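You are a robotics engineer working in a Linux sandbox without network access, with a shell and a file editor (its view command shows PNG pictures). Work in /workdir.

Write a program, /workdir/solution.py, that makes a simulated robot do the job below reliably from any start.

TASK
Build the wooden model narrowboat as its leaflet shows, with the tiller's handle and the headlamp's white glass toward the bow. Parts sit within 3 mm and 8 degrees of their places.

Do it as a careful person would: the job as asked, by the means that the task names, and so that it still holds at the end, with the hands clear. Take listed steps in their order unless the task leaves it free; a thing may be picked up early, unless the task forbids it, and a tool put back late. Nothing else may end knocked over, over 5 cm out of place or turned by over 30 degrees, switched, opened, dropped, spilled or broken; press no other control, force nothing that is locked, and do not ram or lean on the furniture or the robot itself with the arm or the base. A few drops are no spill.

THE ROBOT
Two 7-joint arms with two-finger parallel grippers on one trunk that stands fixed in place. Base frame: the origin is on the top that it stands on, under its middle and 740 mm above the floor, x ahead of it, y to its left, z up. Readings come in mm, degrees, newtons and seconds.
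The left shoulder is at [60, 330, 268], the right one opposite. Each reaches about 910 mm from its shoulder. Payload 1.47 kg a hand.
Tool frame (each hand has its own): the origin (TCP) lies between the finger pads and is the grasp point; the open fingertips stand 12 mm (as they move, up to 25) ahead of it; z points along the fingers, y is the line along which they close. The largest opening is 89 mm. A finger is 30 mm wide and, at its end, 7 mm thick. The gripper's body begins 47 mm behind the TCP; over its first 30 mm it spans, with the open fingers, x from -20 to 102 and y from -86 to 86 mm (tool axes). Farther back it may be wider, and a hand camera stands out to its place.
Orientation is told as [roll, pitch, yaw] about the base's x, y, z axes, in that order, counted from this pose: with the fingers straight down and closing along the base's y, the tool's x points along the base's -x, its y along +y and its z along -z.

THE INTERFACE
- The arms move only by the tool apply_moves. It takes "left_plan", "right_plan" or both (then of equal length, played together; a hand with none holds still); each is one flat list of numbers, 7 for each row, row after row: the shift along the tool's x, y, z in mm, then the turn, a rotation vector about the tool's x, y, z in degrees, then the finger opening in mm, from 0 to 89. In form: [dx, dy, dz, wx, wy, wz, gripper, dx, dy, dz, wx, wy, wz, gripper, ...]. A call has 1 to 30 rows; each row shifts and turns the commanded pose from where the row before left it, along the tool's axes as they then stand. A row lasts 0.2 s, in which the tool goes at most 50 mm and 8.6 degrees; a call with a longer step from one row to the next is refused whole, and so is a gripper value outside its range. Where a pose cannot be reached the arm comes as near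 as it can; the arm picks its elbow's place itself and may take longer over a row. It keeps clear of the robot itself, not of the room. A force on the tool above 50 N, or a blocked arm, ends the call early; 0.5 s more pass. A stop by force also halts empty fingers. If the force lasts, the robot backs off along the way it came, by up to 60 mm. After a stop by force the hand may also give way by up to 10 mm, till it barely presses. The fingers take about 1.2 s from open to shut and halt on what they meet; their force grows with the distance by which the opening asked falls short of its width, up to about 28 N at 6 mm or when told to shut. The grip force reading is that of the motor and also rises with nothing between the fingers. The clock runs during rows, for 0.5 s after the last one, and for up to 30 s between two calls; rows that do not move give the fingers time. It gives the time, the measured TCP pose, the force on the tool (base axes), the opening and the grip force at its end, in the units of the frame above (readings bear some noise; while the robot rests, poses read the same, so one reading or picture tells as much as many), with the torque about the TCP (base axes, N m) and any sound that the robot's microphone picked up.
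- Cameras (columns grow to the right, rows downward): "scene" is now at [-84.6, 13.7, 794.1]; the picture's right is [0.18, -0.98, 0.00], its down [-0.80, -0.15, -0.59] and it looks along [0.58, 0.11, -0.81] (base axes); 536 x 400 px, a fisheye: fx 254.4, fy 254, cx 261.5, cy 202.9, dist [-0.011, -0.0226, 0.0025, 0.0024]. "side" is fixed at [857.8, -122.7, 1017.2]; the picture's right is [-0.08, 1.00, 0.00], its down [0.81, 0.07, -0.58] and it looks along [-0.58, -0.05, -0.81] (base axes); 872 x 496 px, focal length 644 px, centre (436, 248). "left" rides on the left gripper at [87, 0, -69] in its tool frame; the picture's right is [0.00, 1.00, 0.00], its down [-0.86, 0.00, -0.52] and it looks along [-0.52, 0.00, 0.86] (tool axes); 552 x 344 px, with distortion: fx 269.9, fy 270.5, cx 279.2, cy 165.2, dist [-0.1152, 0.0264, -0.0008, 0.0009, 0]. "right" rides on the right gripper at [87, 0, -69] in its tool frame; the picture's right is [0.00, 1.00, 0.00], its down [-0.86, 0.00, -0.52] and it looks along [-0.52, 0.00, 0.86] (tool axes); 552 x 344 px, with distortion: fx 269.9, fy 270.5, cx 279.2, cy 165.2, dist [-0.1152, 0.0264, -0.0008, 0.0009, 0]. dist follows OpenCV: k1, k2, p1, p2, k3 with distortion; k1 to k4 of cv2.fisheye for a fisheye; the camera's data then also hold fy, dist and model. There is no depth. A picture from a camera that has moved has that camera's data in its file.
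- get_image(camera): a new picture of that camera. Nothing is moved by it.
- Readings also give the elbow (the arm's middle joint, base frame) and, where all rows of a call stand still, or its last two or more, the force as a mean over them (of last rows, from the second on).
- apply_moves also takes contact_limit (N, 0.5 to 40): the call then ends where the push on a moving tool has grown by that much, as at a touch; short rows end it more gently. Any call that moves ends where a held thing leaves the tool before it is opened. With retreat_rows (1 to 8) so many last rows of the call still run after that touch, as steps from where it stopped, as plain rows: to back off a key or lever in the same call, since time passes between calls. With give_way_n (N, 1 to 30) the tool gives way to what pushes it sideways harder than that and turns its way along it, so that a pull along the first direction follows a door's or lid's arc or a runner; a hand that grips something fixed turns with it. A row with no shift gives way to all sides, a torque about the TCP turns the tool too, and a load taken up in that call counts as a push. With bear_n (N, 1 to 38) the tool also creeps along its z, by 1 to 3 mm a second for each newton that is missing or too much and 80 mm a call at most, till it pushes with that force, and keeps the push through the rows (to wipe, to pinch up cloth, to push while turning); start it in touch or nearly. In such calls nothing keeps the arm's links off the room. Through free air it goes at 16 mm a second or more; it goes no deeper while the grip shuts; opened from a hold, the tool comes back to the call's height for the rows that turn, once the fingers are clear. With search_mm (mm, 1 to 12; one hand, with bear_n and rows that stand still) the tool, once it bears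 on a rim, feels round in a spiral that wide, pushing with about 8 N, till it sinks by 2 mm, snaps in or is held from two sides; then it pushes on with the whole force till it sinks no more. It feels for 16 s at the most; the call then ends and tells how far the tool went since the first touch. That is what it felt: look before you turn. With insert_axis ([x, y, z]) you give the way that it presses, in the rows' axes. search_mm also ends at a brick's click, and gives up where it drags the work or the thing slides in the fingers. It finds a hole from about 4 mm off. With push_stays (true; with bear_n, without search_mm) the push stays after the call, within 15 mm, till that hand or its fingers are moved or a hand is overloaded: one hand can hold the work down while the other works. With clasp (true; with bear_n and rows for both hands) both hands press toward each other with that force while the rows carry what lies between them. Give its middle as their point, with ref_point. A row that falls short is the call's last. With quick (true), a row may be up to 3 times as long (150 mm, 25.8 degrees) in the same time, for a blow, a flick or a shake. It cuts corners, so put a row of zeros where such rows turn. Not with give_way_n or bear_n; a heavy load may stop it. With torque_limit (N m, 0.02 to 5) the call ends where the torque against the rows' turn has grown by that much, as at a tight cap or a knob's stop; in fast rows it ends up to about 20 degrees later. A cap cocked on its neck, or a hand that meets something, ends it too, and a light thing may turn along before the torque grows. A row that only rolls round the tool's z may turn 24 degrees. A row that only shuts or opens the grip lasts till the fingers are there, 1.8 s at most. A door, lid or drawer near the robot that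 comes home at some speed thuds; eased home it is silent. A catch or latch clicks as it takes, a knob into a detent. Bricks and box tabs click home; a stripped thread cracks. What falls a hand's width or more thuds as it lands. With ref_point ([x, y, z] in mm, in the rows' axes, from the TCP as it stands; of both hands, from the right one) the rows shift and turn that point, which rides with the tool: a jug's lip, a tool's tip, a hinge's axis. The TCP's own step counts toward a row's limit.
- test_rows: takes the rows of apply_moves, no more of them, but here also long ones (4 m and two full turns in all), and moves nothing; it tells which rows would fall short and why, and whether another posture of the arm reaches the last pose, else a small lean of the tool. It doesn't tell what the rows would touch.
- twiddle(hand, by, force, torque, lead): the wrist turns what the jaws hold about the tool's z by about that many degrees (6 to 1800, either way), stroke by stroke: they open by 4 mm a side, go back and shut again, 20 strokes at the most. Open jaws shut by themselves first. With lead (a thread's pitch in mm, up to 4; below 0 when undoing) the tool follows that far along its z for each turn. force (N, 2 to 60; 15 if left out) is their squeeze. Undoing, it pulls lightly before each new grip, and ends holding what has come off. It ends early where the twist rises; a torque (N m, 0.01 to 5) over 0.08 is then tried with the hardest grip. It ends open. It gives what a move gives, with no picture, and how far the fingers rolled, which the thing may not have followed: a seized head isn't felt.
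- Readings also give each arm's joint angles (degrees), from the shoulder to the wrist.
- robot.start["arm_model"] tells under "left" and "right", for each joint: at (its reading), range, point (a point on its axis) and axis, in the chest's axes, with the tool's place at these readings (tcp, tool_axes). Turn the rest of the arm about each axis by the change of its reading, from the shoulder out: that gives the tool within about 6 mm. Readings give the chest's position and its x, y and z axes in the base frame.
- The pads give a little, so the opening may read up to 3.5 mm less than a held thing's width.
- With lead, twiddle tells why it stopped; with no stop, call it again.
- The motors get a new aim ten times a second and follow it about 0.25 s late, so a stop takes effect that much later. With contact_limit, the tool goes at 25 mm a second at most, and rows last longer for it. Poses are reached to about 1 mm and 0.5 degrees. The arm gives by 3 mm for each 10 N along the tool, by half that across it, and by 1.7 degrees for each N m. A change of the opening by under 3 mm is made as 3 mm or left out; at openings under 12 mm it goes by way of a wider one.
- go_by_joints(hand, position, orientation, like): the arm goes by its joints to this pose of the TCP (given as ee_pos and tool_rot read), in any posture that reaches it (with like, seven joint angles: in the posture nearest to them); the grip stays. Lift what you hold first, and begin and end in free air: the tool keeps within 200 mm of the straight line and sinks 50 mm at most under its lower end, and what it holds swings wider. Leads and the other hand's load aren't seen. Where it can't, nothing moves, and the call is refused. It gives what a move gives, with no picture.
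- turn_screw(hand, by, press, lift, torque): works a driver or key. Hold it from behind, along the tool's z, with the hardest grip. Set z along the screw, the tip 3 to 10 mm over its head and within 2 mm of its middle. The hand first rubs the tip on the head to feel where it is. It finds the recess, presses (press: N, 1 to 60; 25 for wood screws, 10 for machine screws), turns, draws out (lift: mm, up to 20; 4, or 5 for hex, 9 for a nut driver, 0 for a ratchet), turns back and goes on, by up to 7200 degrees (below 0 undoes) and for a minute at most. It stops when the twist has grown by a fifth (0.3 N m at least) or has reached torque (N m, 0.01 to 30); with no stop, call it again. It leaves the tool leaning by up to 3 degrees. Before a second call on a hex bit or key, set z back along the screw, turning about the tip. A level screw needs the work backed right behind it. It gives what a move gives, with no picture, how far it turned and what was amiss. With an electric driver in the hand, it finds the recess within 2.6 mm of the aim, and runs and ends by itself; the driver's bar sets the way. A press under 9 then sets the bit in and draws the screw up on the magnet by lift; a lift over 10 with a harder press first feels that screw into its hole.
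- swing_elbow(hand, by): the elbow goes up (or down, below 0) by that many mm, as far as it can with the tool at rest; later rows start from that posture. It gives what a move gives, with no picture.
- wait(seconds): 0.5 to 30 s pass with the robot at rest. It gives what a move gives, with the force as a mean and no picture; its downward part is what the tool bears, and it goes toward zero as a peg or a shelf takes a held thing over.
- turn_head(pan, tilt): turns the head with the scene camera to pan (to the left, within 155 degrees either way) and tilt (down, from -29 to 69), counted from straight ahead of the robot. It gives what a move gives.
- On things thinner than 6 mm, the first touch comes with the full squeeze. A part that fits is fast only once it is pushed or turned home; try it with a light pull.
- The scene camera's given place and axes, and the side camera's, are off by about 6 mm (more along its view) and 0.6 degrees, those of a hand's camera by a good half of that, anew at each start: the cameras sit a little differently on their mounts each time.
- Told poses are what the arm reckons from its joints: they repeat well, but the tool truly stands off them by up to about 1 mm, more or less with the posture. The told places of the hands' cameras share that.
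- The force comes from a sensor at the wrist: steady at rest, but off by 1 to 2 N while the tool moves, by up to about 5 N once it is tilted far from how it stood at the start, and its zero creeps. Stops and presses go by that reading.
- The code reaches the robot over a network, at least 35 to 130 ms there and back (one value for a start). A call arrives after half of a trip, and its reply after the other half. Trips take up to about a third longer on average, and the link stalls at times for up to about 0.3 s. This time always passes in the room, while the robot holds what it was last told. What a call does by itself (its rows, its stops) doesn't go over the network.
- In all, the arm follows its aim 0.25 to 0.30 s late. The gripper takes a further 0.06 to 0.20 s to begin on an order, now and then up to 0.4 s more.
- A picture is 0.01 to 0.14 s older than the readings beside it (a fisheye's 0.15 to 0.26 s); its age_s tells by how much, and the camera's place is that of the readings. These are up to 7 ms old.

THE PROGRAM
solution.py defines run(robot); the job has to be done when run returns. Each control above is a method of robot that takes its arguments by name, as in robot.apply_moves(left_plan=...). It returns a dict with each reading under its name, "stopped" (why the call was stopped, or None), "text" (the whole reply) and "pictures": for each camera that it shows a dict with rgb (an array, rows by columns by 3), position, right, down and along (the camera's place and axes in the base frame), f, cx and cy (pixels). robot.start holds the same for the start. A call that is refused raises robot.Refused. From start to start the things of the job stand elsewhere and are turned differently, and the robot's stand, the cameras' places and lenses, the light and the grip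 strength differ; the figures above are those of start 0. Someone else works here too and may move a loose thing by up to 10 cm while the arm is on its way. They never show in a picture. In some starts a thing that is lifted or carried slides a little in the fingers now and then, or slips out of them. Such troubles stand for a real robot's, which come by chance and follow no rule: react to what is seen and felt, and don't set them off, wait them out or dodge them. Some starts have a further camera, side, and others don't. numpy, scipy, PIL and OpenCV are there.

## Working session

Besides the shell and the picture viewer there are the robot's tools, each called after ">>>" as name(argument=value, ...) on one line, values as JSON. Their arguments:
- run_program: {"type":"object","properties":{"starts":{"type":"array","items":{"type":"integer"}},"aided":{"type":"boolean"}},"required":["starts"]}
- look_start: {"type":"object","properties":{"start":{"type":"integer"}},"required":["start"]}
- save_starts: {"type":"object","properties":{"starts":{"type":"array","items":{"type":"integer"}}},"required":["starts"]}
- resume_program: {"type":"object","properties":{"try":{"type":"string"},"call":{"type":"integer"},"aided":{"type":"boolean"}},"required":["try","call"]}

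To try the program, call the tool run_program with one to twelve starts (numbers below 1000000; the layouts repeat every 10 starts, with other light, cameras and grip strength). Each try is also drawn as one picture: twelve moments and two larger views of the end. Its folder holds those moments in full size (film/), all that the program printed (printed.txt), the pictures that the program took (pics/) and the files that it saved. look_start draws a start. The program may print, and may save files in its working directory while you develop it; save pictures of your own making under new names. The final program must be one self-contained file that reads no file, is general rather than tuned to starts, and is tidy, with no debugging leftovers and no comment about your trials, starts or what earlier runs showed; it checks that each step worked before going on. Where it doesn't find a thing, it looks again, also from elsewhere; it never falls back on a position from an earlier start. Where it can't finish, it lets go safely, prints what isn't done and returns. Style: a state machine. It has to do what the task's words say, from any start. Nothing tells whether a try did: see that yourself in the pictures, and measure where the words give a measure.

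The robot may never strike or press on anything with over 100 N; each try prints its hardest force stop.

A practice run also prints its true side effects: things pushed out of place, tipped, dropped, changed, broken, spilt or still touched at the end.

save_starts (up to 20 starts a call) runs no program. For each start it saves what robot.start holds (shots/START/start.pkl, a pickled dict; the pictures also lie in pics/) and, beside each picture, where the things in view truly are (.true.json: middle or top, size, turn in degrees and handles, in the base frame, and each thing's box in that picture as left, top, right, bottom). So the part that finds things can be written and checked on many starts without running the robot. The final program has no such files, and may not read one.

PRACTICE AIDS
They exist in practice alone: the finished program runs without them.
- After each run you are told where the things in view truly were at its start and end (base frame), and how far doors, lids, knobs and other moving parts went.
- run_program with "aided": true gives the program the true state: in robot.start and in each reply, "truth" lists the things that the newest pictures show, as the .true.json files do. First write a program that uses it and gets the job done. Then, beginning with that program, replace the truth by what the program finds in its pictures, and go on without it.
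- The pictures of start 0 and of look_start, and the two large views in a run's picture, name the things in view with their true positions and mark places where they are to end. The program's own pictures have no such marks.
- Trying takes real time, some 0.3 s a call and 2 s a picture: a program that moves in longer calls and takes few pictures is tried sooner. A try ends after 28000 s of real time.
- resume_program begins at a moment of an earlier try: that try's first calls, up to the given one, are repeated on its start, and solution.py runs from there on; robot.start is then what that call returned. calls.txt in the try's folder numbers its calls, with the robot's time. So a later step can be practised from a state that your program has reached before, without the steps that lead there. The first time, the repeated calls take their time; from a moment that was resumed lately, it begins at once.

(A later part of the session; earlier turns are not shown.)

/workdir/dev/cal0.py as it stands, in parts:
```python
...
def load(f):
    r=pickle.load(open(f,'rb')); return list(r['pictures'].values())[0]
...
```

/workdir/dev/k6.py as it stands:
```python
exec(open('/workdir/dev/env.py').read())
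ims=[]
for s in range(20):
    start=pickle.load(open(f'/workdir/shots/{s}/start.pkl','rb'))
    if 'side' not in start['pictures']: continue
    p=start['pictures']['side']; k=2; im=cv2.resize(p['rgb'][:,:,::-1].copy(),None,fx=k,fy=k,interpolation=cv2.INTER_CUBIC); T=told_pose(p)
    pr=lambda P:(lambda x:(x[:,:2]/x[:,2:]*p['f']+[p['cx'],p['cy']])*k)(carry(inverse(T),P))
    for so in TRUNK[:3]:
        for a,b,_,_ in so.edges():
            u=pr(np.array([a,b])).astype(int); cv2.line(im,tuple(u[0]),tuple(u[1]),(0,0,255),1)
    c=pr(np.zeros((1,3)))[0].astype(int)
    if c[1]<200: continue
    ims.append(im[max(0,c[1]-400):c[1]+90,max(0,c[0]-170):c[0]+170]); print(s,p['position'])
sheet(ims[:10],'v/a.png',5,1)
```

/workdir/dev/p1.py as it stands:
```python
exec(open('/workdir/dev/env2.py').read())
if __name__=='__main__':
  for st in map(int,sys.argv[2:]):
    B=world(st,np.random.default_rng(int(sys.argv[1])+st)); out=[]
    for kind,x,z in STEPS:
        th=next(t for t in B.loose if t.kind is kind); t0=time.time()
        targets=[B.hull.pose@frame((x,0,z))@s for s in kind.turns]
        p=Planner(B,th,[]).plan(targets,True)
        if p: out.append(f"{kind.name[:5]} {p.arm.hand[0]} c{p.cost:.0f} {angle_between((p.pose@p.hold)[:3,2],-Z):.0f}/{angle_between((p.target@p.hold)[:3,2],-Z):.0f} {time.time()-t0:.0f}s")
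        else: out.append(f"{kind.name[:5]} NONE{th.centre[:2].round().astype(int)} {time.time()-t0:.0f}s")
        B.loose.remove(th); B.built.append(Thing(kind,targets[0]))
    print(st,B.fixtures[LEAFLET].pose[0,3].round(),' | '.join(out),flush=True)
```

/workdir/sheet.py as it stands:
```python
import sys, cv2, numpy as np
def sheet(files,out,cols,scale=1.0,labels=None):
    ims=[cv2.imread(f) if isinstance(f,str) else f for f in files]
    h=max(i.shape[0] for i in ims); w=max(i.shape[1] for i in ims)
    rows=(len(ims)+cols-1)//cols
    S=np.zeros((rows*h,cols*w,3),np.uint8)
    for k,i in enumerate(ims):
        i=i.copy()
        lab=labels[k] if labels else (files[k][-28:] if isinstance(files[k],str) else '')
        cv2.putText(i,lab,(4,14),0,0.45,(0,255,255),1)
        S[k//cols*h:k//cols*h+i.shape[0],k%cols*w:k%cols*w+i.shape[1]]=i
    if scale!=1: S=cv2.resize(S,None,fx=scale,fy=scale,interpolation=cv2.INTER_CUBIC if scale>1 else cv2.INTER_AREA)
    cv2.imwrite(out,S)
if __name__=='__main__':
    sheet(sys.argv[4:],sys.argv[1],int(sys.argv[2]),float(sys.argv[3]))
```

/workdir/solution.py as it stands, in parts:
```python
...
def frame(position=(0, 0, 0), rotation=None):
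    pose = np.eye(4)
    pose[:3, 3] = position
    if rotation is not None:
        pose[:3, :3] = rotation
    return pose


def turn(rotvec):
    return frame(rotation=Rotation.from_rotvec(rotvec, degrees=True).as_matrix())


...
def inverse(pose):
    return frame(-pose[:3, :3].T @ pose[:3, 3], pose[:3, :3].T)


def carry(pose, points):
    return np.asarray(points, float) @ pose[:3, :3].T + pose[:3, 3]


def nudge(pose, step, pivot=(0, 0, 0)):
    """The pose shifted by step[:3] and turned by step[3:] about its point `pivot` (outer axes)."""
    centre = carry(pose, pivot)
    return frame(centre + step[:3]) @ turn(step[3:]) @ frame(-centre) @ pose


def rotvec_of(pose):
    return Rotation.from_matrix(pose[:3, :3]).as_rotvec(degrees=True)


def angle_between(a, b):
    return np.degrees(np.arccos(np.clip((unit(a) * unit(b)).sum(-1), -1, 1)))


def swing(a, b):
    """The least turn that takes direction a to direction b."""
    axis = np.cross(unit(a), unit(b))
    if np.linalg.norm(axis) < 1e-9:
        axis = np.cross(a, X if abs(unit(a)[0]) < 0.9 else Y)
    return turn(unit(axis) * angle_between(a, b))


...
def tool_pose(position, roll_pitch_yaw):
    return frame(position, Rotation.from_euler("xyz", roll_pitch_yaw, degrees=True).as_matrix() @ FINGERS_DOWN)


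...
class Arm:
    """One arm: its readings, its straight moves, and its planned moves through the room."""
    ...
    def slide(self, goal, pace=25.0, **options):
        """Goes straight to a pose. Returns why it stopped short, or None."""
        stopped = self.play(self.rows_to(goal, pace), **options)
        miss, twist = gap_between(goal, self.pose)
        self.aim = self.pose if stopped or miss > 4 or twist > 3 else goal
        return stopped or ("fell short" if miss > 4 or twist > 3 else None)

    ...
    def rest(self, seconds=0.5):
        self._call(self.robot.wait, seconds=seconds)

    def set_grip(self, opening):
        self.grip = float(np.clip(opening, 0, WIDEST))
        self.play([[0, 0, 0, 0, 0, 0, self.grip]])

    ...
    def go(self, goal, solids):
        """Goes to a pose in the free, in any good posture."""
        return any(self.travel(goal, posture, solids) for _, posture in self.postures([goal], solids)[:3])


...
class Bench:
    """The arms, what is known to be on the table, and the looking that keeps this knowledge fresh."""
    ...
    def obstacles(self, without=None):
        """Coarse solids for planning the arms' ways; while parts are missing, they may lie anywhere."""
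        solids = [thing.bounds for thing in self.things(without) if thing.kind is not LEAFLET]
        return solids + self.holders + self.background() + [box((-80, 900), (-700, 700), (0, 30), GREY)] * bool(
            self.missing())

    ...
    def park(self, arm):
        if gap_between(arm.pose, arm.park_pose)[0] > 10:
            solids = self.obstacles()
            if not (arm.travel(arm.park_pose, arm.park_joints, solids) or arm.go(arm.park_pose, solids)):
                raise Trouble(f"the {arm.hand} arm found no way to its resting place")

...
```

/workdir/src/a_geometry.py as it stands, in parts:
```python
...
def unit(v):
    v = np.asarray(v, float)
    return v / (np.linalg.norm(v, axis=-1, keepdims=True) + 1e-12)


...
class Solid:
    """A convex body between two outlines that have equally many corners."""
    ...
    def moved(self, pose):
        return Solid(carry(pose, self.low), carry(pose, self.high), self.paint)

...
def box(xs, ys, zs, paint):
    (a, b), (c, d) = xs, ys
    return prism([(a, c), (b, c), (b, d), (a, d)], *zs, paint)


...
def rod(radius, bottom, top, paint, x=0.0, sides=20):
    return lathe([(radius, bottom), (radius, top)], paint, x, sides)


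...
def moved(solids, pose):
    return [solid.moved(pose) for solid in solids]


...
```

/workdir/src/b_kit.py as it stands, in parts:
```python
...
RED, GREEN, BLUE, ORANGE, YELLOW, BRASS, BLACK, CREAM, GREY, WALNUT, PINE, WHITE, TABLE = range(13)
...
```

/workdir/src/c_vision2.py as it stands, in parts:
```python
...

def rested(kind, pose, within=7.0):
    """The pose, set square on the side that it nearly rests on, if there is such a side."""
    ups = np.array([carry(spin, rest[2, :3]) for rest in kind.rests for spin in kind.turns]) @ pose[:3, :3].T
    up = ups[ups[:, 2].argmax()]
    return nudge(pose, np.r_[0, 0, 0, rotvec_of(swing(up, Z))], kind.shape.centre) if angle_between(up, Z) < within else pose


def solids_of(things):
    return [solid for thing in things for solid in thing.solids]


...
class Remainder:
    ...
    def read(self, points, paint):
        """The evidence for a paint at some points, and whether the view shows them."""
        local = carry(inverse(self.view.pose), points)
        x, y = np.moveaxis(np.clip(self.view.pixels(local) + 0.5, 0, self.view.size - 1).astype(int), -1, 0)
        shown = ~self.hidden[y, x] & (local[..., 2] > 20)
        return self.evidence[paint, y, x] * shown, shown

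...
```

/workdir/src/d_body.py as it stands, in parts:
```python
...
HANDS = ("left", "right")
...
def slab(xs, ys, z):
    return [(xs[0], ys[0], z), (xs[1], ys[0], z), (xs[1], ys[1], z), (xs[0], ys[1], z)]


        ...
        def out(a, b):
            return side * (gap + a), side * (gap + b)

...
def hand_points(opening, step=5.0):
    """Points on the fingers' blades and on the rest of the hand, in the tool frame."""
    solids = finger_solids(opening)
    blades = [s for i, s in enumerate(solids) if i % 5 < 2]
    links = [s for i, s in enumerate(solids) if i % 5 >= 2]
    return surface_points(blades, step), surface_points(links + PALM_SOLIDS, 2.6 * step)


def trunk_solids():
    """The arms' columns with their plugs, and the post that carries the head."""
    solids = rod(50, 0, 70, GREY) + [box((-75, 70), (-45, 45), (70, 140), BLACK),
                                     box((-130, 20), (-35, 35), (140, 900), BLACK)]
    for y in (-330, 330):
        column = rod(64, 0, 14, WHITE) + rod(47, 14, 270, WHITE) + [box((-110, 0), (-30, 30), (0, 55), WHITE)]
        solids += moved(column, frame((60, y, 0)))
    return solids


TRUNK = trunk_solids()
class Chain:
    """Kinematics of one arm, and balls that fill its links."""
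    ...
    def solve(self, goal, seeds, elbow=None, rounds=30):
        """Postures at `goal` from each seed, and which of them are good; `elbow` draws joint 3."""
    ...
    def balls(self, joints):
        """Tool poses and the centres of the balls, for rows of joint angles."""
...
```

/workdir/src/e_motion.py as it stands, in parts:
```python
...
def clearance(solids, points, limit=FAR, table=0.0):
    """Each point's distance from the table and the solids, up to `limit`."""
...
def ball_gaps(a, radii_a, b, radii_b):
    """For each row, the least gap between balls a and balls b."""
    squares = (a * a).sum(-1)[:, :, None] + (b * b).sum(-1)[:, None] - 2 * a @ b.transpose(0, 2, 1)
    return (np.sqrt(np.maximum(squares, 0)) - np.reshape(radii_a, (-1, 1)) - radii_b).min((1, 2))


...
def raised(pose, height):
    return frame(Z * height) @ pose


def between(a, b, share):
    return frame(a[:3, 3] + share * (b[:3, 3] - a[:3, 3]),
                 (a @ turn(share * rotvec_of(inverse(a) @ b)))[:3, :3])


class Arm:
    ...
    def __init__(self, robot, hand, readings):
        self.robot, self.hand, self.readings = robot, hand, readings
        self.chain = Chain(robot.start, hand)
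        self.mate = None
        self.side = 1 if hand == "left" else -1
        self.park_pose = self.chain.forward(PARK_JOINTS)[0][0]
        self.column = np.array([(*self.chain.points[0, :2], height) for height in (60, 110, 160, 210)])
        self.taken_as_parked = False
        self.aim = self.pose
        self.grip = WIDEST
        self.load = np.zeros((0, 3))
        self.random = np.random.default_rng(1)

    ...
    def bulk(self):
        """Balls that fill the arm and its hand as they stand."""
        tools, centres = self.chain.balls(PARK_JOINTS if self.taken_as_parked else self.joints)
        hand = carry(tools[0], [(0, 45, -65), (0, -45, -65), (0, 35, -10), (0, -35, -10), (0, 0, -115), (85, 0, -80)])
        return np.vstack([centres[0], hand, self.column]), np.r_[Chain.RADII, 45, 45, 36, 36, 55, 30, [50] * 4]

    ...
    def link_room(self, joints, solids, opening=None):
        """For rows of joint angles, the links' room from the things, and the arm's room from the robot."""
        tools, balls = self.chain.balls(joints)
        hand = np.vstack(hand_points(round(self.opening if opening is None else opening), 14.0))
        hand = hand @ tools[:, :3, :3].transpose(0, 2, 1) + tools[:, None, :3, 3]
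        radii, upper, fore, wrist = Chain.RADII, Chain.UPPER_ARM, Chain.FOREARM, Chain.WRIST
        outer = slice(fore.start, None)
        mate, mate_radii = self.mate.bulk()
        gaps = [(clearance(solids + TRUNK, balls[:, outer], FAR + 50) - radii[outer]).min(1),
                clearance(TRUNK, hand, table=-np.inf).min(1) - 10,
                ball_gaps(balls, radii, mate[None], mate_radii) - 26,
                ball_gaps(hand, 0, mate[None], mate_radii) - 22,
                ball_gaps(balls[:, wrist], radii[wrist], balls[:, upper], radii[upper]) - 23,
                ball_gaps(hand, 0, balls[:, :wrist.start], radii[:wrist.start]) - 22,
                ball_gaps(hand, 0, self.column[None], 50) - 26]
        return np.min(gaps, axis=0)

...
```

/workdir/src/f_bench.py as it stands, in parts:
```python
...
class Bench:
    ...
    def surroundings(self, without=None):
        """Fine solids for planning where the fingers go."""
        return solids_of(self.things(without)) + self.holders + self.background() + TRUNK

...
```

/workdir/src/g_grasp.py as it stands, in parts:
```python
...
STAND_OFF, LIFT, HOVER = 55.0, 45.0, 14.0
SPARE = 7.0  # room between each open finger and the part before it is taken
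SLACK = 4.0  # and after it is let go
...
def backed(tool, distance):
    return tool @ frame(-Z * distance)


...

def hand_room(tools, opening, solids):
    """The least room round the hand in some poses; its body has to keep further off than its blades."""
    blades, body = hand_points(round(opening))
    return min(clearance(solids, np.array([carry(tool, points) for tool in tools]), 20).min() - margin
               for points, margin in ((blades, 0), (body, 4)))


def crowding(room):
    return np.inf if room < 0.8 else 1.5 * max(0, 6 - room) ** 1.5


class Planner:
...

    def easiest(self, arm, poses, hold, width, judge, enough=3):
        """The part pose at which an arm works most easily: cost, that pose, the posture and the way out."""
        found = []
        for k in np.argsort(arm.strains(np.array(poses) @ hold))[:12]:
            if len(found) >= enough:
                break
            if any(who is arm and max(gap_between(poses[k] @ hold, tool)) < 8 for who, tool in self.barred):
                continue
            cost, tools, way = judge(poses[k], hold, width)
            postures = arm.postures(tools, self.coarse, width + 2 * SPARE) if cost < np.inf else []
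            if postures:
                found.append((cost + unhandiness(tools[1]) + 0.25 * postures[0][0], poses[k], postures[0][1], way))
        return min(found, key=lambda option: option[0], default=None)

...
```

View /workdir/v/a.png

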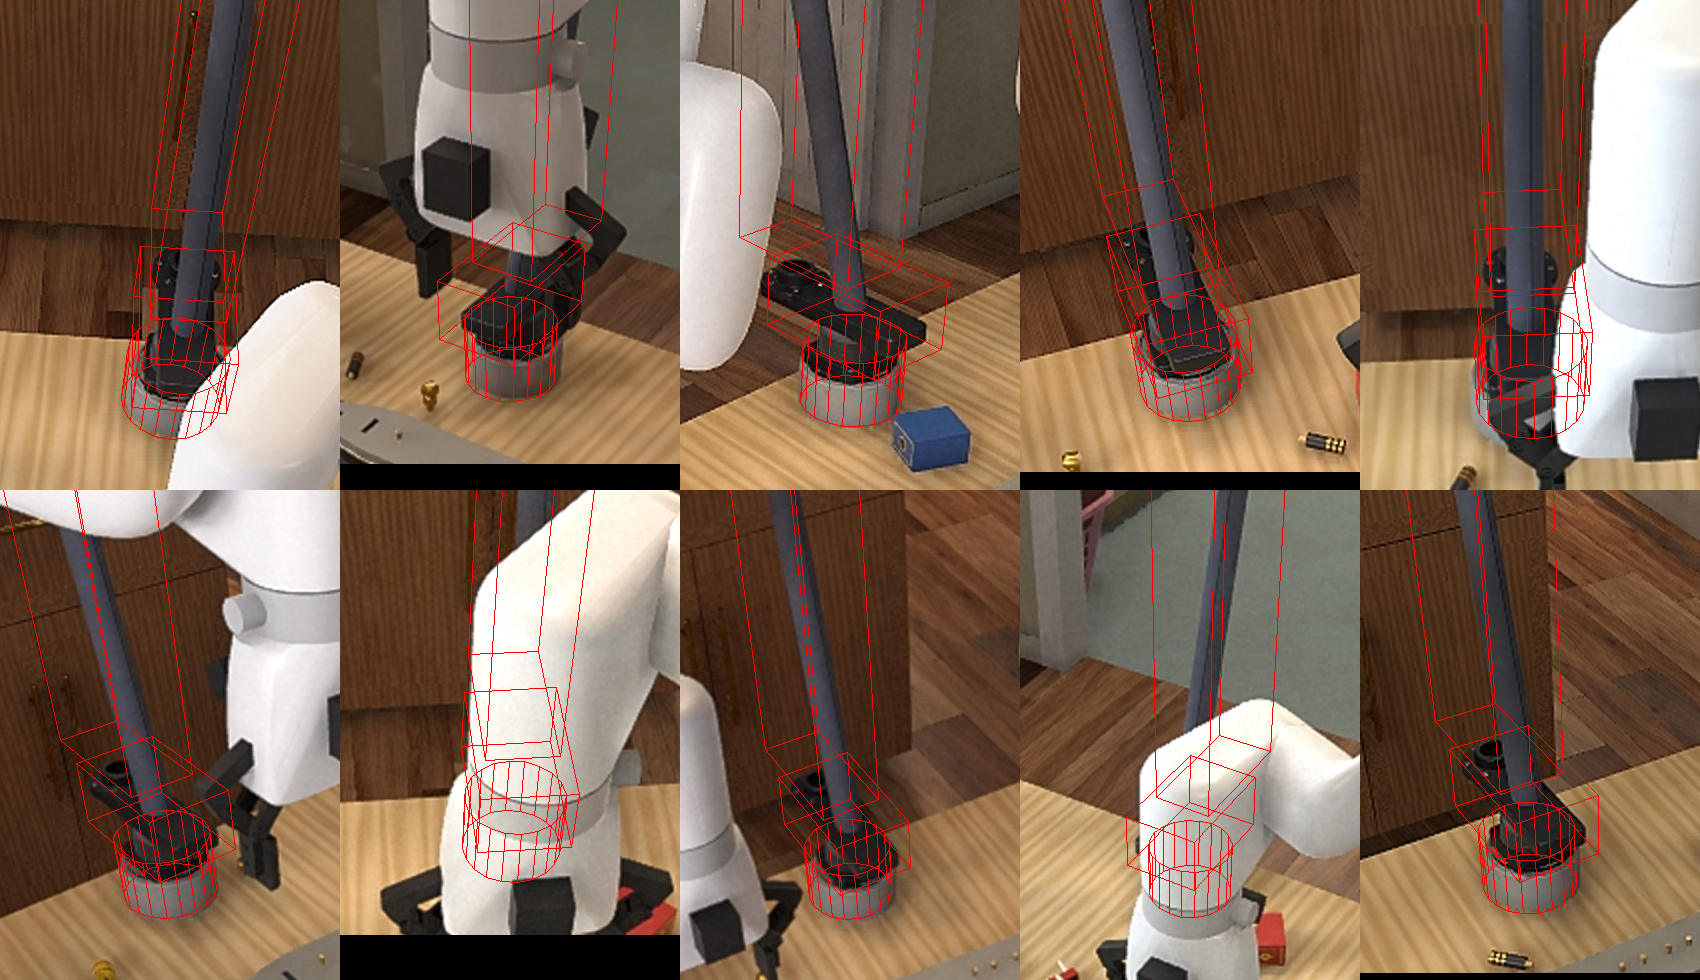

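```bash
cd /workdir && python3 - <<'E'
s=open('/workdir/src/d_body.py').read()
a=s.index("    solids = rod(50, 0, 70"); b=s.index("    for y in (-330")
s=s[:a]+'''    post = Solid(slab((-18, 18), (-18, 18), 100), slab((-130, -94), (-18, 18), 760), BLACK)
    solids = rod(50, 0, 80, GREY) + [box((-125, 72), (-32, 32), (78, 108), BLACK), post,
                                     box((-170, -40), (-60, 60), (720, 900), BLACK)]
'''+s[b:]
open('/workdir/src/d_body.py','w').write(s)
E
sed -i 's/for s in range(20)/for s in (2,12,13,14,15,16,17,1,8,10)/; s/c\[1\]-400/c[1]-600/; s/if c\[1\]<200: continue/pass/; s/; print(s,p.*//' dev/k6.py; python3 dev/k6.py
```

```text
(no output)
```

View /workdir/v/a.png

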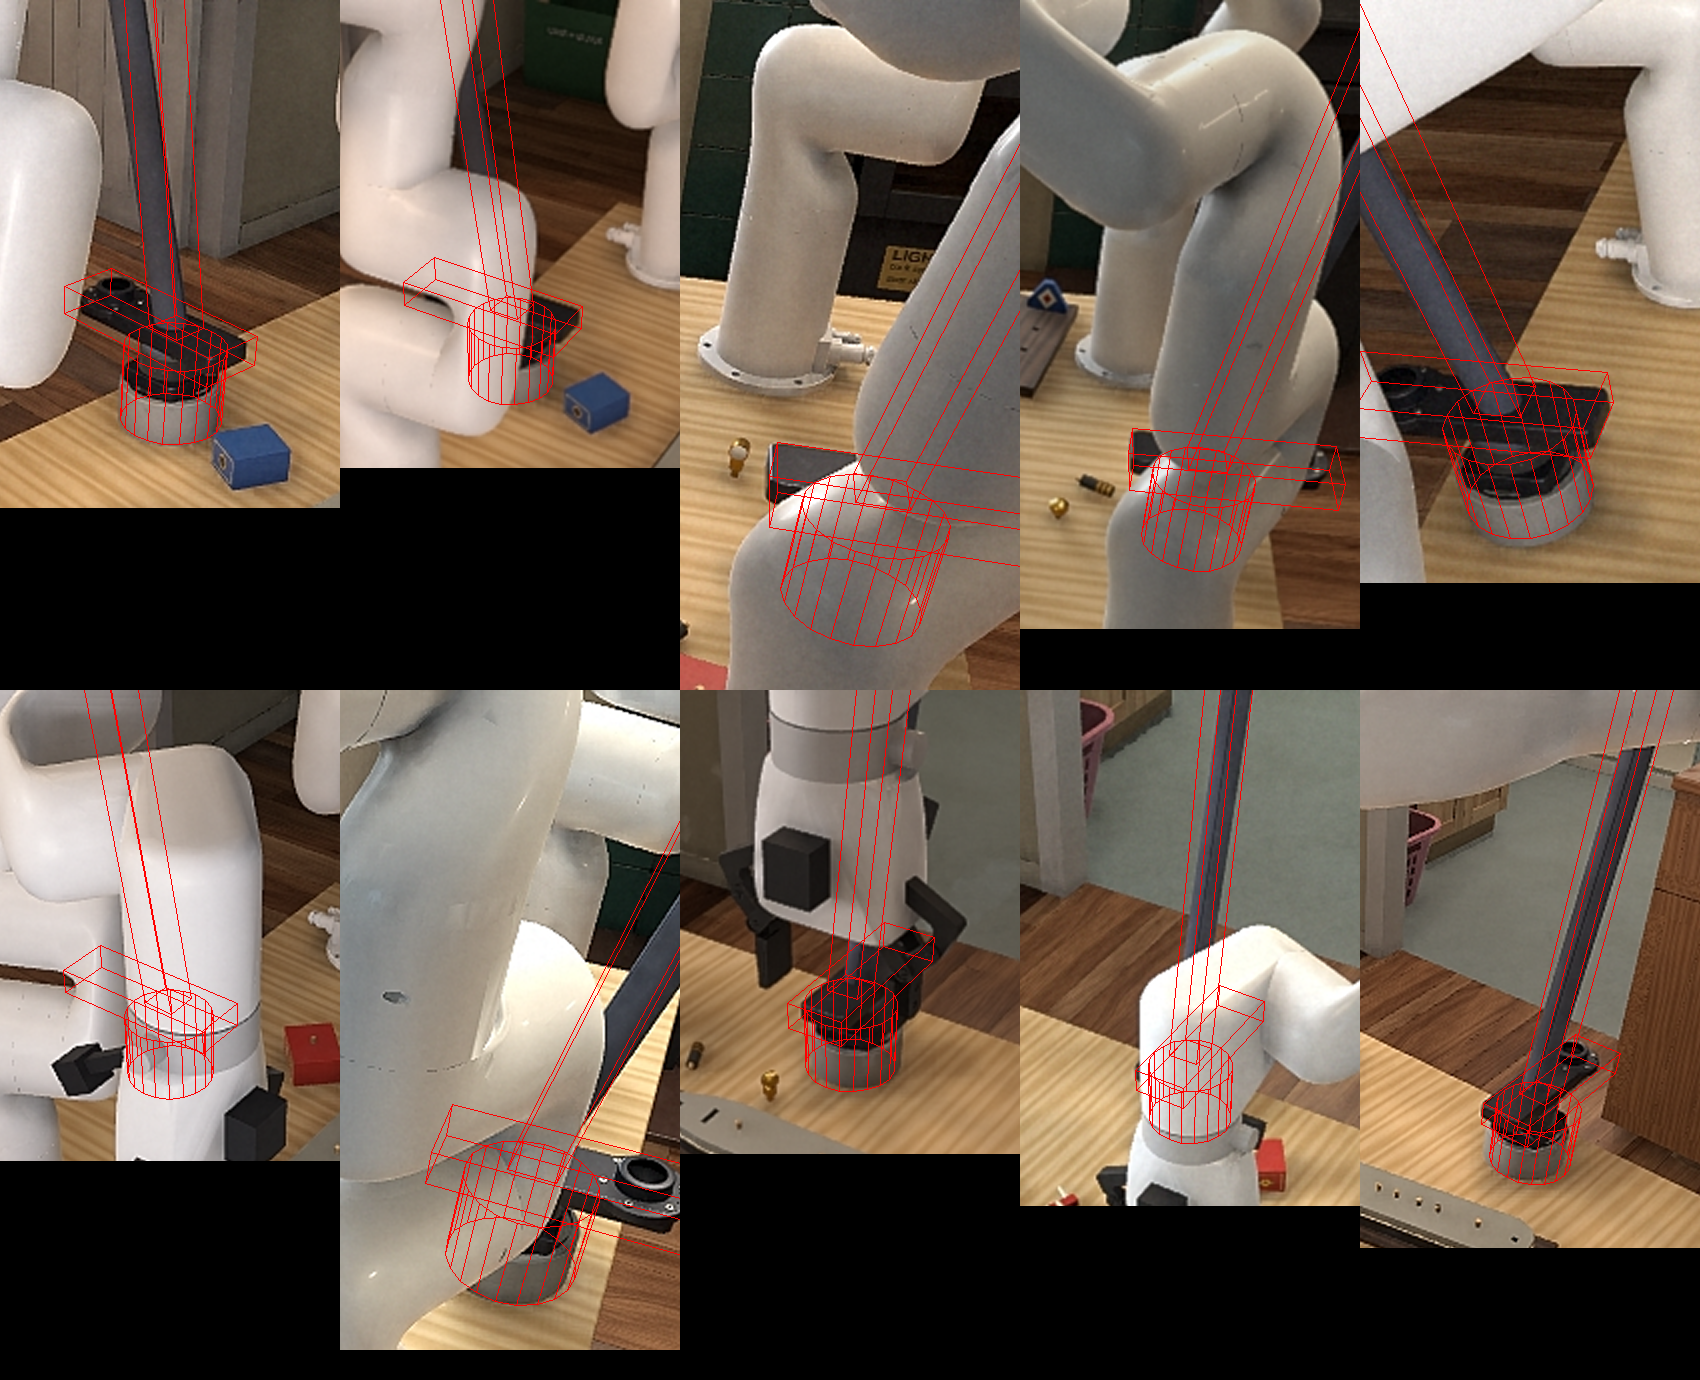

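```bash
cd /workdir && sed -i 's/slab((-130, -94), (-18, 18), 760)/slab((-145, -105), (-18, 18), 760)/' src/d_body.py && python3 - <<'E'
s=open('/workdir/src/c_vision2.py').read()
a=s.index("def rested("); b=s.index("def solids_of")
s=s[:a]+'''def rested(kind, pose):
    """The pose, set square on the side that it nearly rests on and on the table that it nearly touches."""
    ups = np.array([carry(spin, rest[2, :3]) for rest in kind.rests for spin in kind.turns]) @ pose[:3, :3].T
    up = ups[ups[:, 2].argmax()]
    if angle_between(up, Z) < 7:
        pose = nudge(pose, np.r_[0, 0, 0, rotvec_of(swing(up, Z))], kind.shape.centre)
    grounded = kind.grounded(pose)
    return grounded if pose[2, 3] - grounded[2, 3] < 2.5 else pose


'''+s[b:]
open('/workdir/src/c_vision2.py','w').write(s)
E
cat > dev/t8.py <<'E'

import pickle,re
def run(robot):
    B=Bench(robot); L,R=B.arms; out=[]
    for a in B.arms:
        p=a.pose; a.slide(frame((min(p[0,3],360),p[1,3],max(p[2,3],330)),p[:3,:3]))
    def test(a,gs,w):
        plan=[]; p=a.aim
        for g in gs: d=inverse(p)@g; plan+=[float(x) for x in [*d[:3,3],*rotvec_of(d),w]]; p=g
        return robot.test_rows(**{a.hand+'_plan':plan})['text']
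    P=lambda x,y,z,yaw=-90,t=0,r=0: frame((x,y,z))@turn(Z*yaw)@tool_pose((0,0,0),(r,t,0))
    B.park(R)
    for w in (89,35):
      L.set_grip(w)
      for s,g in [((220,0),(0,0)),((190,-120),(0,0)),((170,100),(0,0)),((300,-330),(60,-330)),((230,-190),(60,-330)),((120,-140),(60,-330)),((330,330),(60,330)),((260,160),(60,330))]:
        b=np.degrees(np.arctan2(g[1]-s[1],g[0]-s[0]))
        for yaw,t in ((b,0),(b+90,0),(b+180,0),(b,-30),(b+180,20)):
            if not L.go(P(*s,170,yaw,t),B.obstacles()): continue
            A,G=P(*s,27,yaw,t),P(*g,27,yaw,t); txt=test(L,[A,G],w)
            out.append(dict(qL=L.joints,qR=R.joints,O=L.aim,A=A,G=G,txt=txt,w=w))
    pickle.dump(out,open('probe.pkl','wb'))
E
cat src/*.py dev/t8.py > solution.py
```

```text
(no output)
```

>>> run_program(starts=[24], aided=true)

```text
start 24: the program ran to its end; ended at 356 s after 215 calls; force stops 0; side effects: none; picture: runs/012_start24/film.png
truly, at the start (base frame, mm): model hull middle [256.0, 29.0, 26.0], turned -90.0 degrees; red cabin middle [481.0, 340.0, 21.0], turned 77.0 degrees; blue cabin middle [283.0, 466.0, 17.0], turned 102.0 degrees; green cabin middle [253.0, 339.0, 21.0], turned 158.0 degrees; cabin roof middle [389.0, 68.0, 21.0], turned -86.0 degrees; model chimney middle [99.0, -64.0, 7.0], turned 63.0 degrees; model water can middle [408.0, -383.0, 10.0], turned -41.0 degrees; mushroom vent middle [135.0, -9.0, 12.0], turned -157.0 degrees; mushroom vent middle [387.0, -144.0, 12.0], turned 20.0 degrees; model life ring middle [310.0, -328.0, 5.0], turned 50.0 degrees; model tiller middle [460.0, -235.0, 6.0], turned 176.0 degrees; bow board middle [162.0, -416.0, 32.0], turned -104.0 degrees; model headlamp middle [382.0, -215.0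, 18.0], turned -153.0 degrees; model boat leaflet middle [547.0, 44.0, 133.0], turned -90.0 degrees; roof rest middle [389.0, 68.0, 6.0], turned -86.0 degrees; peg board middle [214.0, -348.0, 8.0], turned -104.0 degrees
truly, at the end (base frame, mm): model hull middle [256.0, 29.0, 26.0], turned -90.0 degrees; red cabin middle [481.0, 340.0, 21.0], turned 77.0 degrees; blue cabin middle [283.0, 466.0, 17.0], turned 102.0 degrees; green cabin middle [253.0, 339.0, 21.0], turned 158.0 degrees; cabin roof middle [389.0, 68.0, 21.0], turned -86.0 degrees; model chimney middle [99.0, -64.0, 7.0], turned 63.0 degrees; model water can middle [408.0, -383.0, 10.0], turned -41.0 degrees; mushroom vent middle [135.0, -9.0, 12.0], turned -157.0 degrees; mushroom vent middle [387.0, -144.0, 12.0], turned 20.0 degrees; model life ring middle [310.0, -328.0, 5.0], turned 50.0 degrees; model tiller middle [460.0, -235.0, 6.0], turned 176.0 degrees; bow board middle [162.0, -416.0, 32.0], turned -104.0 degrees; model headlamp middle [382.0, -215.0, 18.0], turned -153.0 degrees; roof rest middle [389.0, 68.0, 6.0], turned -86.0 degrees; model boat leaflet middle [547.0, 44.0, 133.0], turned -90.0 degrees
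```

```bash
cd /workdir && cat > dev/k2.py <<'E'
exec(open('/workdir/dev/env.py').read())
import re
start=pickle.load(open('/workdir/shots/4/start.pkl','rb'))
class Rb: pass
rb=Rb(); rb.start=start; rd=dict(start)
L,R=[Arm(rb,h,rd) for h in HANDS]; L.mate=R; R.mate=L
for d in pickle.load(open('runs/012_start24/probe.pkl','rb')):
    m=re.search(r'row (\d): (.*?); short by ([\d.]+) mm',d['txt'])
    if not m or m[1]=='1': print('--',d['A'][:2,3],d['txt'][30:80]); continue
    A,G=d['A'],d['G']; n=np.linalg.norm(G[:3,3]-A[:3,3]); q=d['qL']
    for s in np.linspace(0,1,4): q=L.chain.solve(between(d['O'],A,s),q,rounds=4)[0][0]
    for s in np.linspace(0,1-float(m[3])/n,10): q=L.chain.solve(between(A,G,s),q,rounds=4)[0][0]
    rd['right_joint angles']=d['qR']; mate,mr=R.bulk(); T,balls=L.chain.balls(q)
    hand=carry(T[0],np.vstack(hand_points(d['w'],14.0)))[None]; ct=clearance(TRUNK,hand,200,-np.inf)[0]; k=ct.argmin()
    print(d['w'],m[2][-9:],T[0,:2,3].round().astype(int),T[0,:3,0].round(1),'b %d h %d lk %d hT %d@%d j4 %d'%(ball_gaps(balls,Chain.RADII,mate[None],mr)[0],ball_gaps(hand,0,mate[None],mr)[0],(clearance(TRUNK,balls[:,7:],200)-Chain.RADII[7:]).min(),ct[k],hand[0,k,2],q[3]))
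E
python3 dev/k2.py | paste - - | cut -c1-200
```

```text
89 ot's body [73  0] [1. 0. 0.] b 238 h 183 lk 28 hT 0@108 j4 157	89 ot's body [120   0] [-0.  1.  0.] b 243 h 242 lk 37 hT -8@86 j4 156
89 ot's body [129   0] [-1. -0.  0.] b 245 h 191 lk 37 hT -7@85 j4 156	89 ot's body [47  0] [ 0.9  0.  -0.5] b 244 h 184 lk 23 hT 0@78 j4 150
89 ot's body [83  0] [-0.9 -0.   0.3] b 247 h 187 lk 37 hT -2@117 j4 152	89 ot's body [ 62 -39] [ 0.8 -0.5  0. ] b 199 h 159 lk 16 hT -4@86 j4 150
89 ot's body [101 -64] [0.5 0.8 0. ] b 177 h 167 lk 37 hT -8@86 j4 144	89 ot's body [112 -70] [-0.8  0.5  0. ] b 172 h 124 lk 37 hT -7@85 j4 142
89 ot's body [ 41 -26] [ 0.7 -0.5 -0.5] b 160 h 151 lk 20 hT 0@78 j4 135	89 ot's body [ 70 -44] [-0.8  0.5  0.3] b 161 h 136 lk 34 hT -3@117 j4 136
89 ot's body [62 37] [0.9 0.5 0. ] b 274 h 232 lk 17 hT -5@86 j4 164	89 ot's body [103  60] [-0.5  0.9  0. ] b 300 h 283 lk 37 hT -8@86 j4 168
89 ot's body [114  67] [-0.9 -0.5  0. ] b 308 h 274 lk 37 hT -7@85 j4 169	89 ot's body [41 24] [ 0.7  0.4 -0.5] b 306 h 236 lk 21 hT 0@78 j4 163
89 ot's body [72 42] [-0.8 -0.5  0.3] b 312 h 253 lk 35 hT -4@117 j4 166	89 other arm [ 204 -330] [1. 0. 0.] b 5 h 53 lk 49 hT 60@177 j4 68
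89 ot's body [ 156 -251] [0.8 0.6 0. ] b 32 h 39 lk 35 hT 40@177 j4 98	89 ot's body [ 187 -225] [-0.6  0.8  0. ] b 72 h 19 lk 66 hT 22@80 j4 104
89 ot's body [ 197 -217] [-0.8 -0.6  0. ] b 84 h 23 lk 54 hT 26@127 j4 105	89 ot's body [ 126 -276] [ 0.7  0.6 -0.5] b 73 h 37 lk 65 hT 17@24 j4 105
89 ot's body [ 170 -240] [-0.7 -0.6  0.3] b 105 h 14 lk 76 hT 16@117 j4 109	89 other arm [  96 -217] [0.3 1.  0. ] b 26 h 33 lk 28 hT 35@177 j4 109
89 ot's body [ 107 -180] [-1.   0.3  0. ] b 65 h 11 lk 66 hT 14@80 j4 118	89 ot's body [ 111 -167] [-0.3 -1.   0. ] b 79 h 16 lk 75 hT 20@127 j4 121
89 ot's body [  84 -253] [ 0.3  0.8 -0.5] b 69 h 34 lk 24 hT 13@24 j4 117	89 ot's body [ 101 -201] [-0.3 -0.9  0.3] b 98 h 7 lk 40 hT 10@117 j4 128
89 shoulder) [240 330] [1. 0. 0.] b 488 h 539 lk 12 hT 96@177 j4 187	89 shoulder) [240 330] [-0.  1.  0.] b 488 h 585 lk 12 hT 37@80 j4 187
89 ot's body [272 330] [-1. -0.  0.] b 448 h 549 lk 21 hT 60@127 j4 177	89 ot's body [201 210] [ 0.8 -0.6  0. ] b 466 h 419 lk 17 hT 100@177 j4 186
89 ot's body [199 211] [0.6 0.8 0. ] b 467 h 454 lk 16 hT 39@80 j4 186	89 ot's body [217 197] [-0.8  0.6  0. ] b 440 h 409 lk 10 hT 54@127 j4 176
89 ot's body [198 213] [-0.7  0.6  0.3] b 423 h 408 lk 71 hT 55@117 j4 167	35 ot's body [73  0] [1. 0. 0.] b 238 h 210 lk 28 hT -6@94 j4 157
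35 ot's body [102   0] [-0.  1.  0.] b 240 h 242 lk 37 hT -13@94 j4 157	35 ot's body [129   0] [-1. -0.  0.] b 245 h 217 lk 37 hT -7@85 j4 156
35 ot's body [67  0] [ 0.9  0.  -0.5] b 249 h 211 lk 41 hT -4@13 j4 149	35 ot's body [83  0] [-0.9 -0.   0.3] b 247 h 212 lk 37 hT -2@117 j4 152
35 ot's body [ 62 -39] [ 0.8 -0.5  0. ] b 199 h 179 lk 16 hT -5@94 j4 150	35 ot's body [ 87 -55] [0.5 0.8 0. ] b 184 h 172 lk 37 hT -13@94 j4 146
35 ot's body [112 -70] [-0.8  0.5  0. ] b 172 h 148 lk 37 hT -7@85 j4 142	35 ot's body [ 57 -36] [ 0.7 -0.5 -0.5] b 157 h 155 lk 38 hT -4@13 j4 132
35 ot's body [ 70 -44] [-0.8  0.5  0.3] b 161 h 155 lk 34 hT -3@117 j4 136	35 ot's body [62 37] [0.9 0.5 0. ] b 274 h 254 lk 17 hT -5@94 j4 164
35 ot's body [88 52] [-0.5  0.9  0. ] b 290 h 274 lk 37 hT -13@94 j4 167	35 ot's body [114  67] [-0.9 -0.5  0. ] b 308 h 281 lk 37 hT -7@85 j4 169
35 ot's body [59 34] [ 0.7  0.4 -0.5] b 318 h 265 lk 39 hT -3@13 j4 164	35 ot's body [72 42] [-0.8 -0.5  0.3] b 312 h 270 lk 35 hT -4@117 j4 166
35 ot's body [ 242 -330] [-1. -0.  0.] b 40 h 27 lk 71 hT 30@127 j4 63	35 ot's body [ 175 -235] [-0.6  0.8  0. ] b 57 h 30 lk 57 hT 32@68 j4 102
35 ot's body [ 197 -217] [-0.8 -0.6  0. ] b 84 h 23 lk 51 hT 26@127 j4 105	35 ot's body [ 133 -270] [ 0.7  0.6 -0.5] b 82 h 34 lk 63 hT 6@13 j4 105
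35 ot's body [ 170 -240] [-0.7 -0.6  0.3] b 105 h 14 lk 71 hT 16@117 j4 109	35 other arm [  96 -217] [0.3 1.  0. ] b 26 h 33 lk 28 hT 35@177 j4 109
35 ot's body [ 102 -196] [-1.   0.3  0. ] b 48 h 21 lk 50 hT 24@68 j4 115	35 ot's body [ 111 -167] [-0.3 -1.   0. ] b 79 h 16 lk 72 hT 20@127 j4 121
35 ot's body [  86 -247] [ 0.3  0.8 -0.5] b 75 h 28 lk 27 hT 0@13 j4 119	35 ot's body [ 101 -201] [-0.3 -0.9  0.3] b 98 h 7 lk 42 hT 10@117 j4 128
35 shoulder) [240 330] [1. 0. 0.] b 488 h 565 lk 12 hT 96@177 j4 187	35 shoulder) [240 330] [-0.  1.  0.] b 488 h 585 lk 12 hT 62@68 j4 187
35 ot's body [274 330] [-1. -0.  0.] b 444 h 575 lk 22 hT 62@127 j4 176	35 ot's body [201 210] [ 0.8 -0.6  0. ] b 466 h 442 lk 17 hT 100@177 j4 186
35 ot's body [199 211] [0.6 0.8 0. ] b 467 h 454 lk 16 hT 65@68 j4 186	35 ot's body [217 197] [-0.8  0.6  0. ] b 440 h 433 lk 10 hT 54@127 j4 176
35 ot's body [198 213] [-0.7  0.6  0.3] b 423 h 430 lk 71 hT 55@117 j4 167	
```

```bash
cd /workdir && python3 - <<'E'
s=open('/workdir/src/e_motion.py').read()
s=s.replace("for height in (60, 110, 160, 210)]","for height in range(10, 211, 50)]").replace("[50] * 4]","[50] * 5]")
s=s.replace("table=-np.inf).min(1) - 10,","table=-np.inf).min(1),")
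s=s.replace("                ball_gaps(hand, 0, self.column[None], 50) - 26]","                ball_gaps(balls[:, wrist], radii[wrist], self.column[None], 50) - 18,\n                ball_gaps(hand, 0, self.column[None], 50) - 24]")
open('/workdir/src/e_motion.py','w').write(s)
s=open('/workdir/src/g_grasp.py').read()
a=s.index("def hand_room("); b=s.index("    def easiest(")
s=s[:a]+'''def crowding(tools, opening, solids, wanted=6.0):
    """A cost for how little room the hand has in some poses; infinite where it would touch."""
    blades, body = hand_points(round(opening))
    gaps = clearance(solids, np.array([carry(tool, np.vstack([blades, body])) for tool in tools]), 12)
    gaps[:, len(blades):] -= 3
    if gaps.min() < 0.5:
        return np.inf
    tightest = np.array([carry(tool, np.vstack([blades, body])) for tool in tools])[gaps < wanted]
    room = clearance(solids, tightest + 3.5 * Z, 12).min() if len(tightest) else wanted
    return 1.5 * max(0, wanted - room) ** 1.5


class Planner:
    """Finds the handiest way to bring a loose part to one of some targets."""

    def __init__(self, bench, thing, barred):
        self.bench, self.thing, self.barred = bench, thing, barred
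        self.solids, self.coarse = bench.surroundings(thing), bench.obstacles(thing)

    def taking(self, pose, hold, width):
        """Cost and tool poses of taking the part."""
        tool, own = pose @ hold, moved(self.thing.kind.shape.solids, pose)
        path = [backed(tool, distance) for distance in (STAND_OFF, 36, 18, 0)]
        cost = crowding(path, width + 2 * SPARE, self.solids + own)
        if cost < np.inf:
            cost += crowding([raised(tool, height) for height in (0, 15, 30)], width, self.solids, 4)
        return cost, [path[0], tool, raised(tool, LIFT)], None

    def leaving(self, target, hold, width):
        """Cost and tool poses of setting the part down and leaving it, and the way out."""
        tool, own = target @ hold, moved(self.thing.kind.shape.solids, target)
        cost = crowding([raised(tool, height) for height in (0, 12, 25)], width, self.solids)
        for way in (unit(Z - tool[:3, 2]), -tool[:3, 2], Z) if cost < np.inf else ():
            path = [frame(way * distance) @ tool for distance in (0, 10, 22, 36, STAND_OFF)]
            leaving = crowding(path, width + 2 * SLACK, self.solids + own, 3.5)
            if leaving < np.inf:
                return cost + leaving, [raised(tool, LIFT), tool, path[-1]], way
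        return np.inf, None, None

'''+s[b:]
open('/workdir/src/g_grasp.py','w').write(s)
E
(python3 dev/p1.py 0 10 11 12 13 14 > /tmp/a.txt & python3 dev/p1.py 0 15 16 17 18 19 > /tmp/b.txt; wait); cat /tmp/a.txt /tmp/b.txt
```

```text
10 439.0 red c l c15 0/0 1s | blue  l c15 0/0 1s | green r c22 0/0 2s | roof l c27 0/0 1s | chimn r c77 15/75 1s | water r c106 17/75 1s | life  l c71 45/45 16s | vent l c35 0/0 3s | vent r c43 0/0 3s | tille NONE[ 381 -346] 0s | headl r c98 45/45 2s | bow b r c53 15/15 3s
11 393.0 red c l c26 15/15 2s | blue  l c21 15/15 1s | green l c43 15/15 1s | roof l c31 0/0 1s | chimn NONE[  97 -151] 0s | water r c82 17/75 2s | life  r c58 0/0 2s | vent l c38 0/0 6s | vent r c91 60/60 17s | tille NONE[ 367 -281] 0s | headl l c25 15/15 1s | bow b NONE[ 207 -379] 5s
12 447.0 red c l c38 15/15 2s | blue  l c22 0/0 1s | green r c20 0/0 2s | roof l c27 0/0 1s | chimn NONE[ 104 -197] 0s | water NONE[ 345 -296] 0s | life  r c50 0/0 3s | vent r c55 30/30 13s | vent r c64 30/30 15s | tille NONE[ 265 -587] 0s | headl r c36 30/30 3s | bow b r c51 15/15 3s
13 430.0 red c r c25 0/0 2s | blue  l c14 0/0 1s | green l c15 0/0 1s | roof l c26 0/0 1s | chimn NONE[126  91] 0s | water NONE[ 459 -222] 0s | life  l c68 45/45 13s | vent l c36 0/0 3s | vent l c35 0/0 3s | tille NONE[ 348 -187] 0s | headl l c25 0/0 2s | bow b l c46 15/15 4s
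14 450.0 red c l c16 0/0 1s | blue  l c22 15/15 2s | green r c19 0/0 2s | roof l c27 0/0 1s | chimn NONE[ 99 -64] 0s | water r c81 17/75 1s | life  l c62 15/15 5s | vent l c37 0/0 3s | vent l c35 0/0 2s | tille NONE[ 460 -235] 0s | headl l c18 0/0 1s | bow b r c138 60/60 4s
15 432.0 red c l c30 0/0 3s | blue  l c25 0/0 3s | green l c45 15/15 2s | roof r c29 0/0 1s | chimn l c62 0/90 1s | water l c88 17/75 1s | life  l c50 0/0 3s | vent r c37 0/0 7s | vent r c48 0/0 4s | tille NONE[ 522 -153] 0s | headl r c21 0/0 1s | bow b l c36 0/0 1s
16 434.0 red c r c39 30/30 2s | blue  l c33 15/15 2s | green r c19 0/0 2s | roof l c27 0/0 1s | chimn r c77 15/75 2s | water NONE[ 523 -311] 0s | life  NONE[ 367 -444] 0s | vent r c41 0/0 5s | vent r c58 30/30 10s | tille NONE[ 403 -288] 0s | headl r c38 30/30 2s | bow b r c50 15/15 3s
17 438.0 red c l c21 15/15 2s | blue  l c14 0/0 1s | green NONE[207 373] 3s | roof l c27 0/0 1s | chimn NONE[ 403 -146] 0s | water l c78 17/75 2s | life  r c53 0/0 4s | vent r c40 0/0 8s | vent l c35 0/0 3s | tille NONE[ 390 -258] 0s | headl l c54 15/15 2s | bow b r c60 15/15 3s
18 445.0 red c r c17 0/0 1s | blue  l c28 0/0 2s | green l c33 15/15 2s | roof NONE[372 137] 0s | chimn r c76 15/75 1s | water r c81 17/75 1s | life  l c53 0/0 3s | vent r c37 0/0 6s | vent l c59 45/45 11s | tille NONE[227 -44] 0s | headl NONE[  88 -234] 3s | bow b l c36 0/0 2s
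19 387.0 red c r c20 0/0 1s | blue  r c56 30/30 4s | green l c14 0/0 1s | roof l c27 0/0 1s | chimn l c82 15/75 3s | water l c89 17/75 4s | life  l c57 0/0 3s | vent r c41 0/0 7s | vent l c36 0/0 3s | tille NONE[ 105 -217] 0s | headl r c31 15/15 2s | bow b r c70 15/15 6s
```

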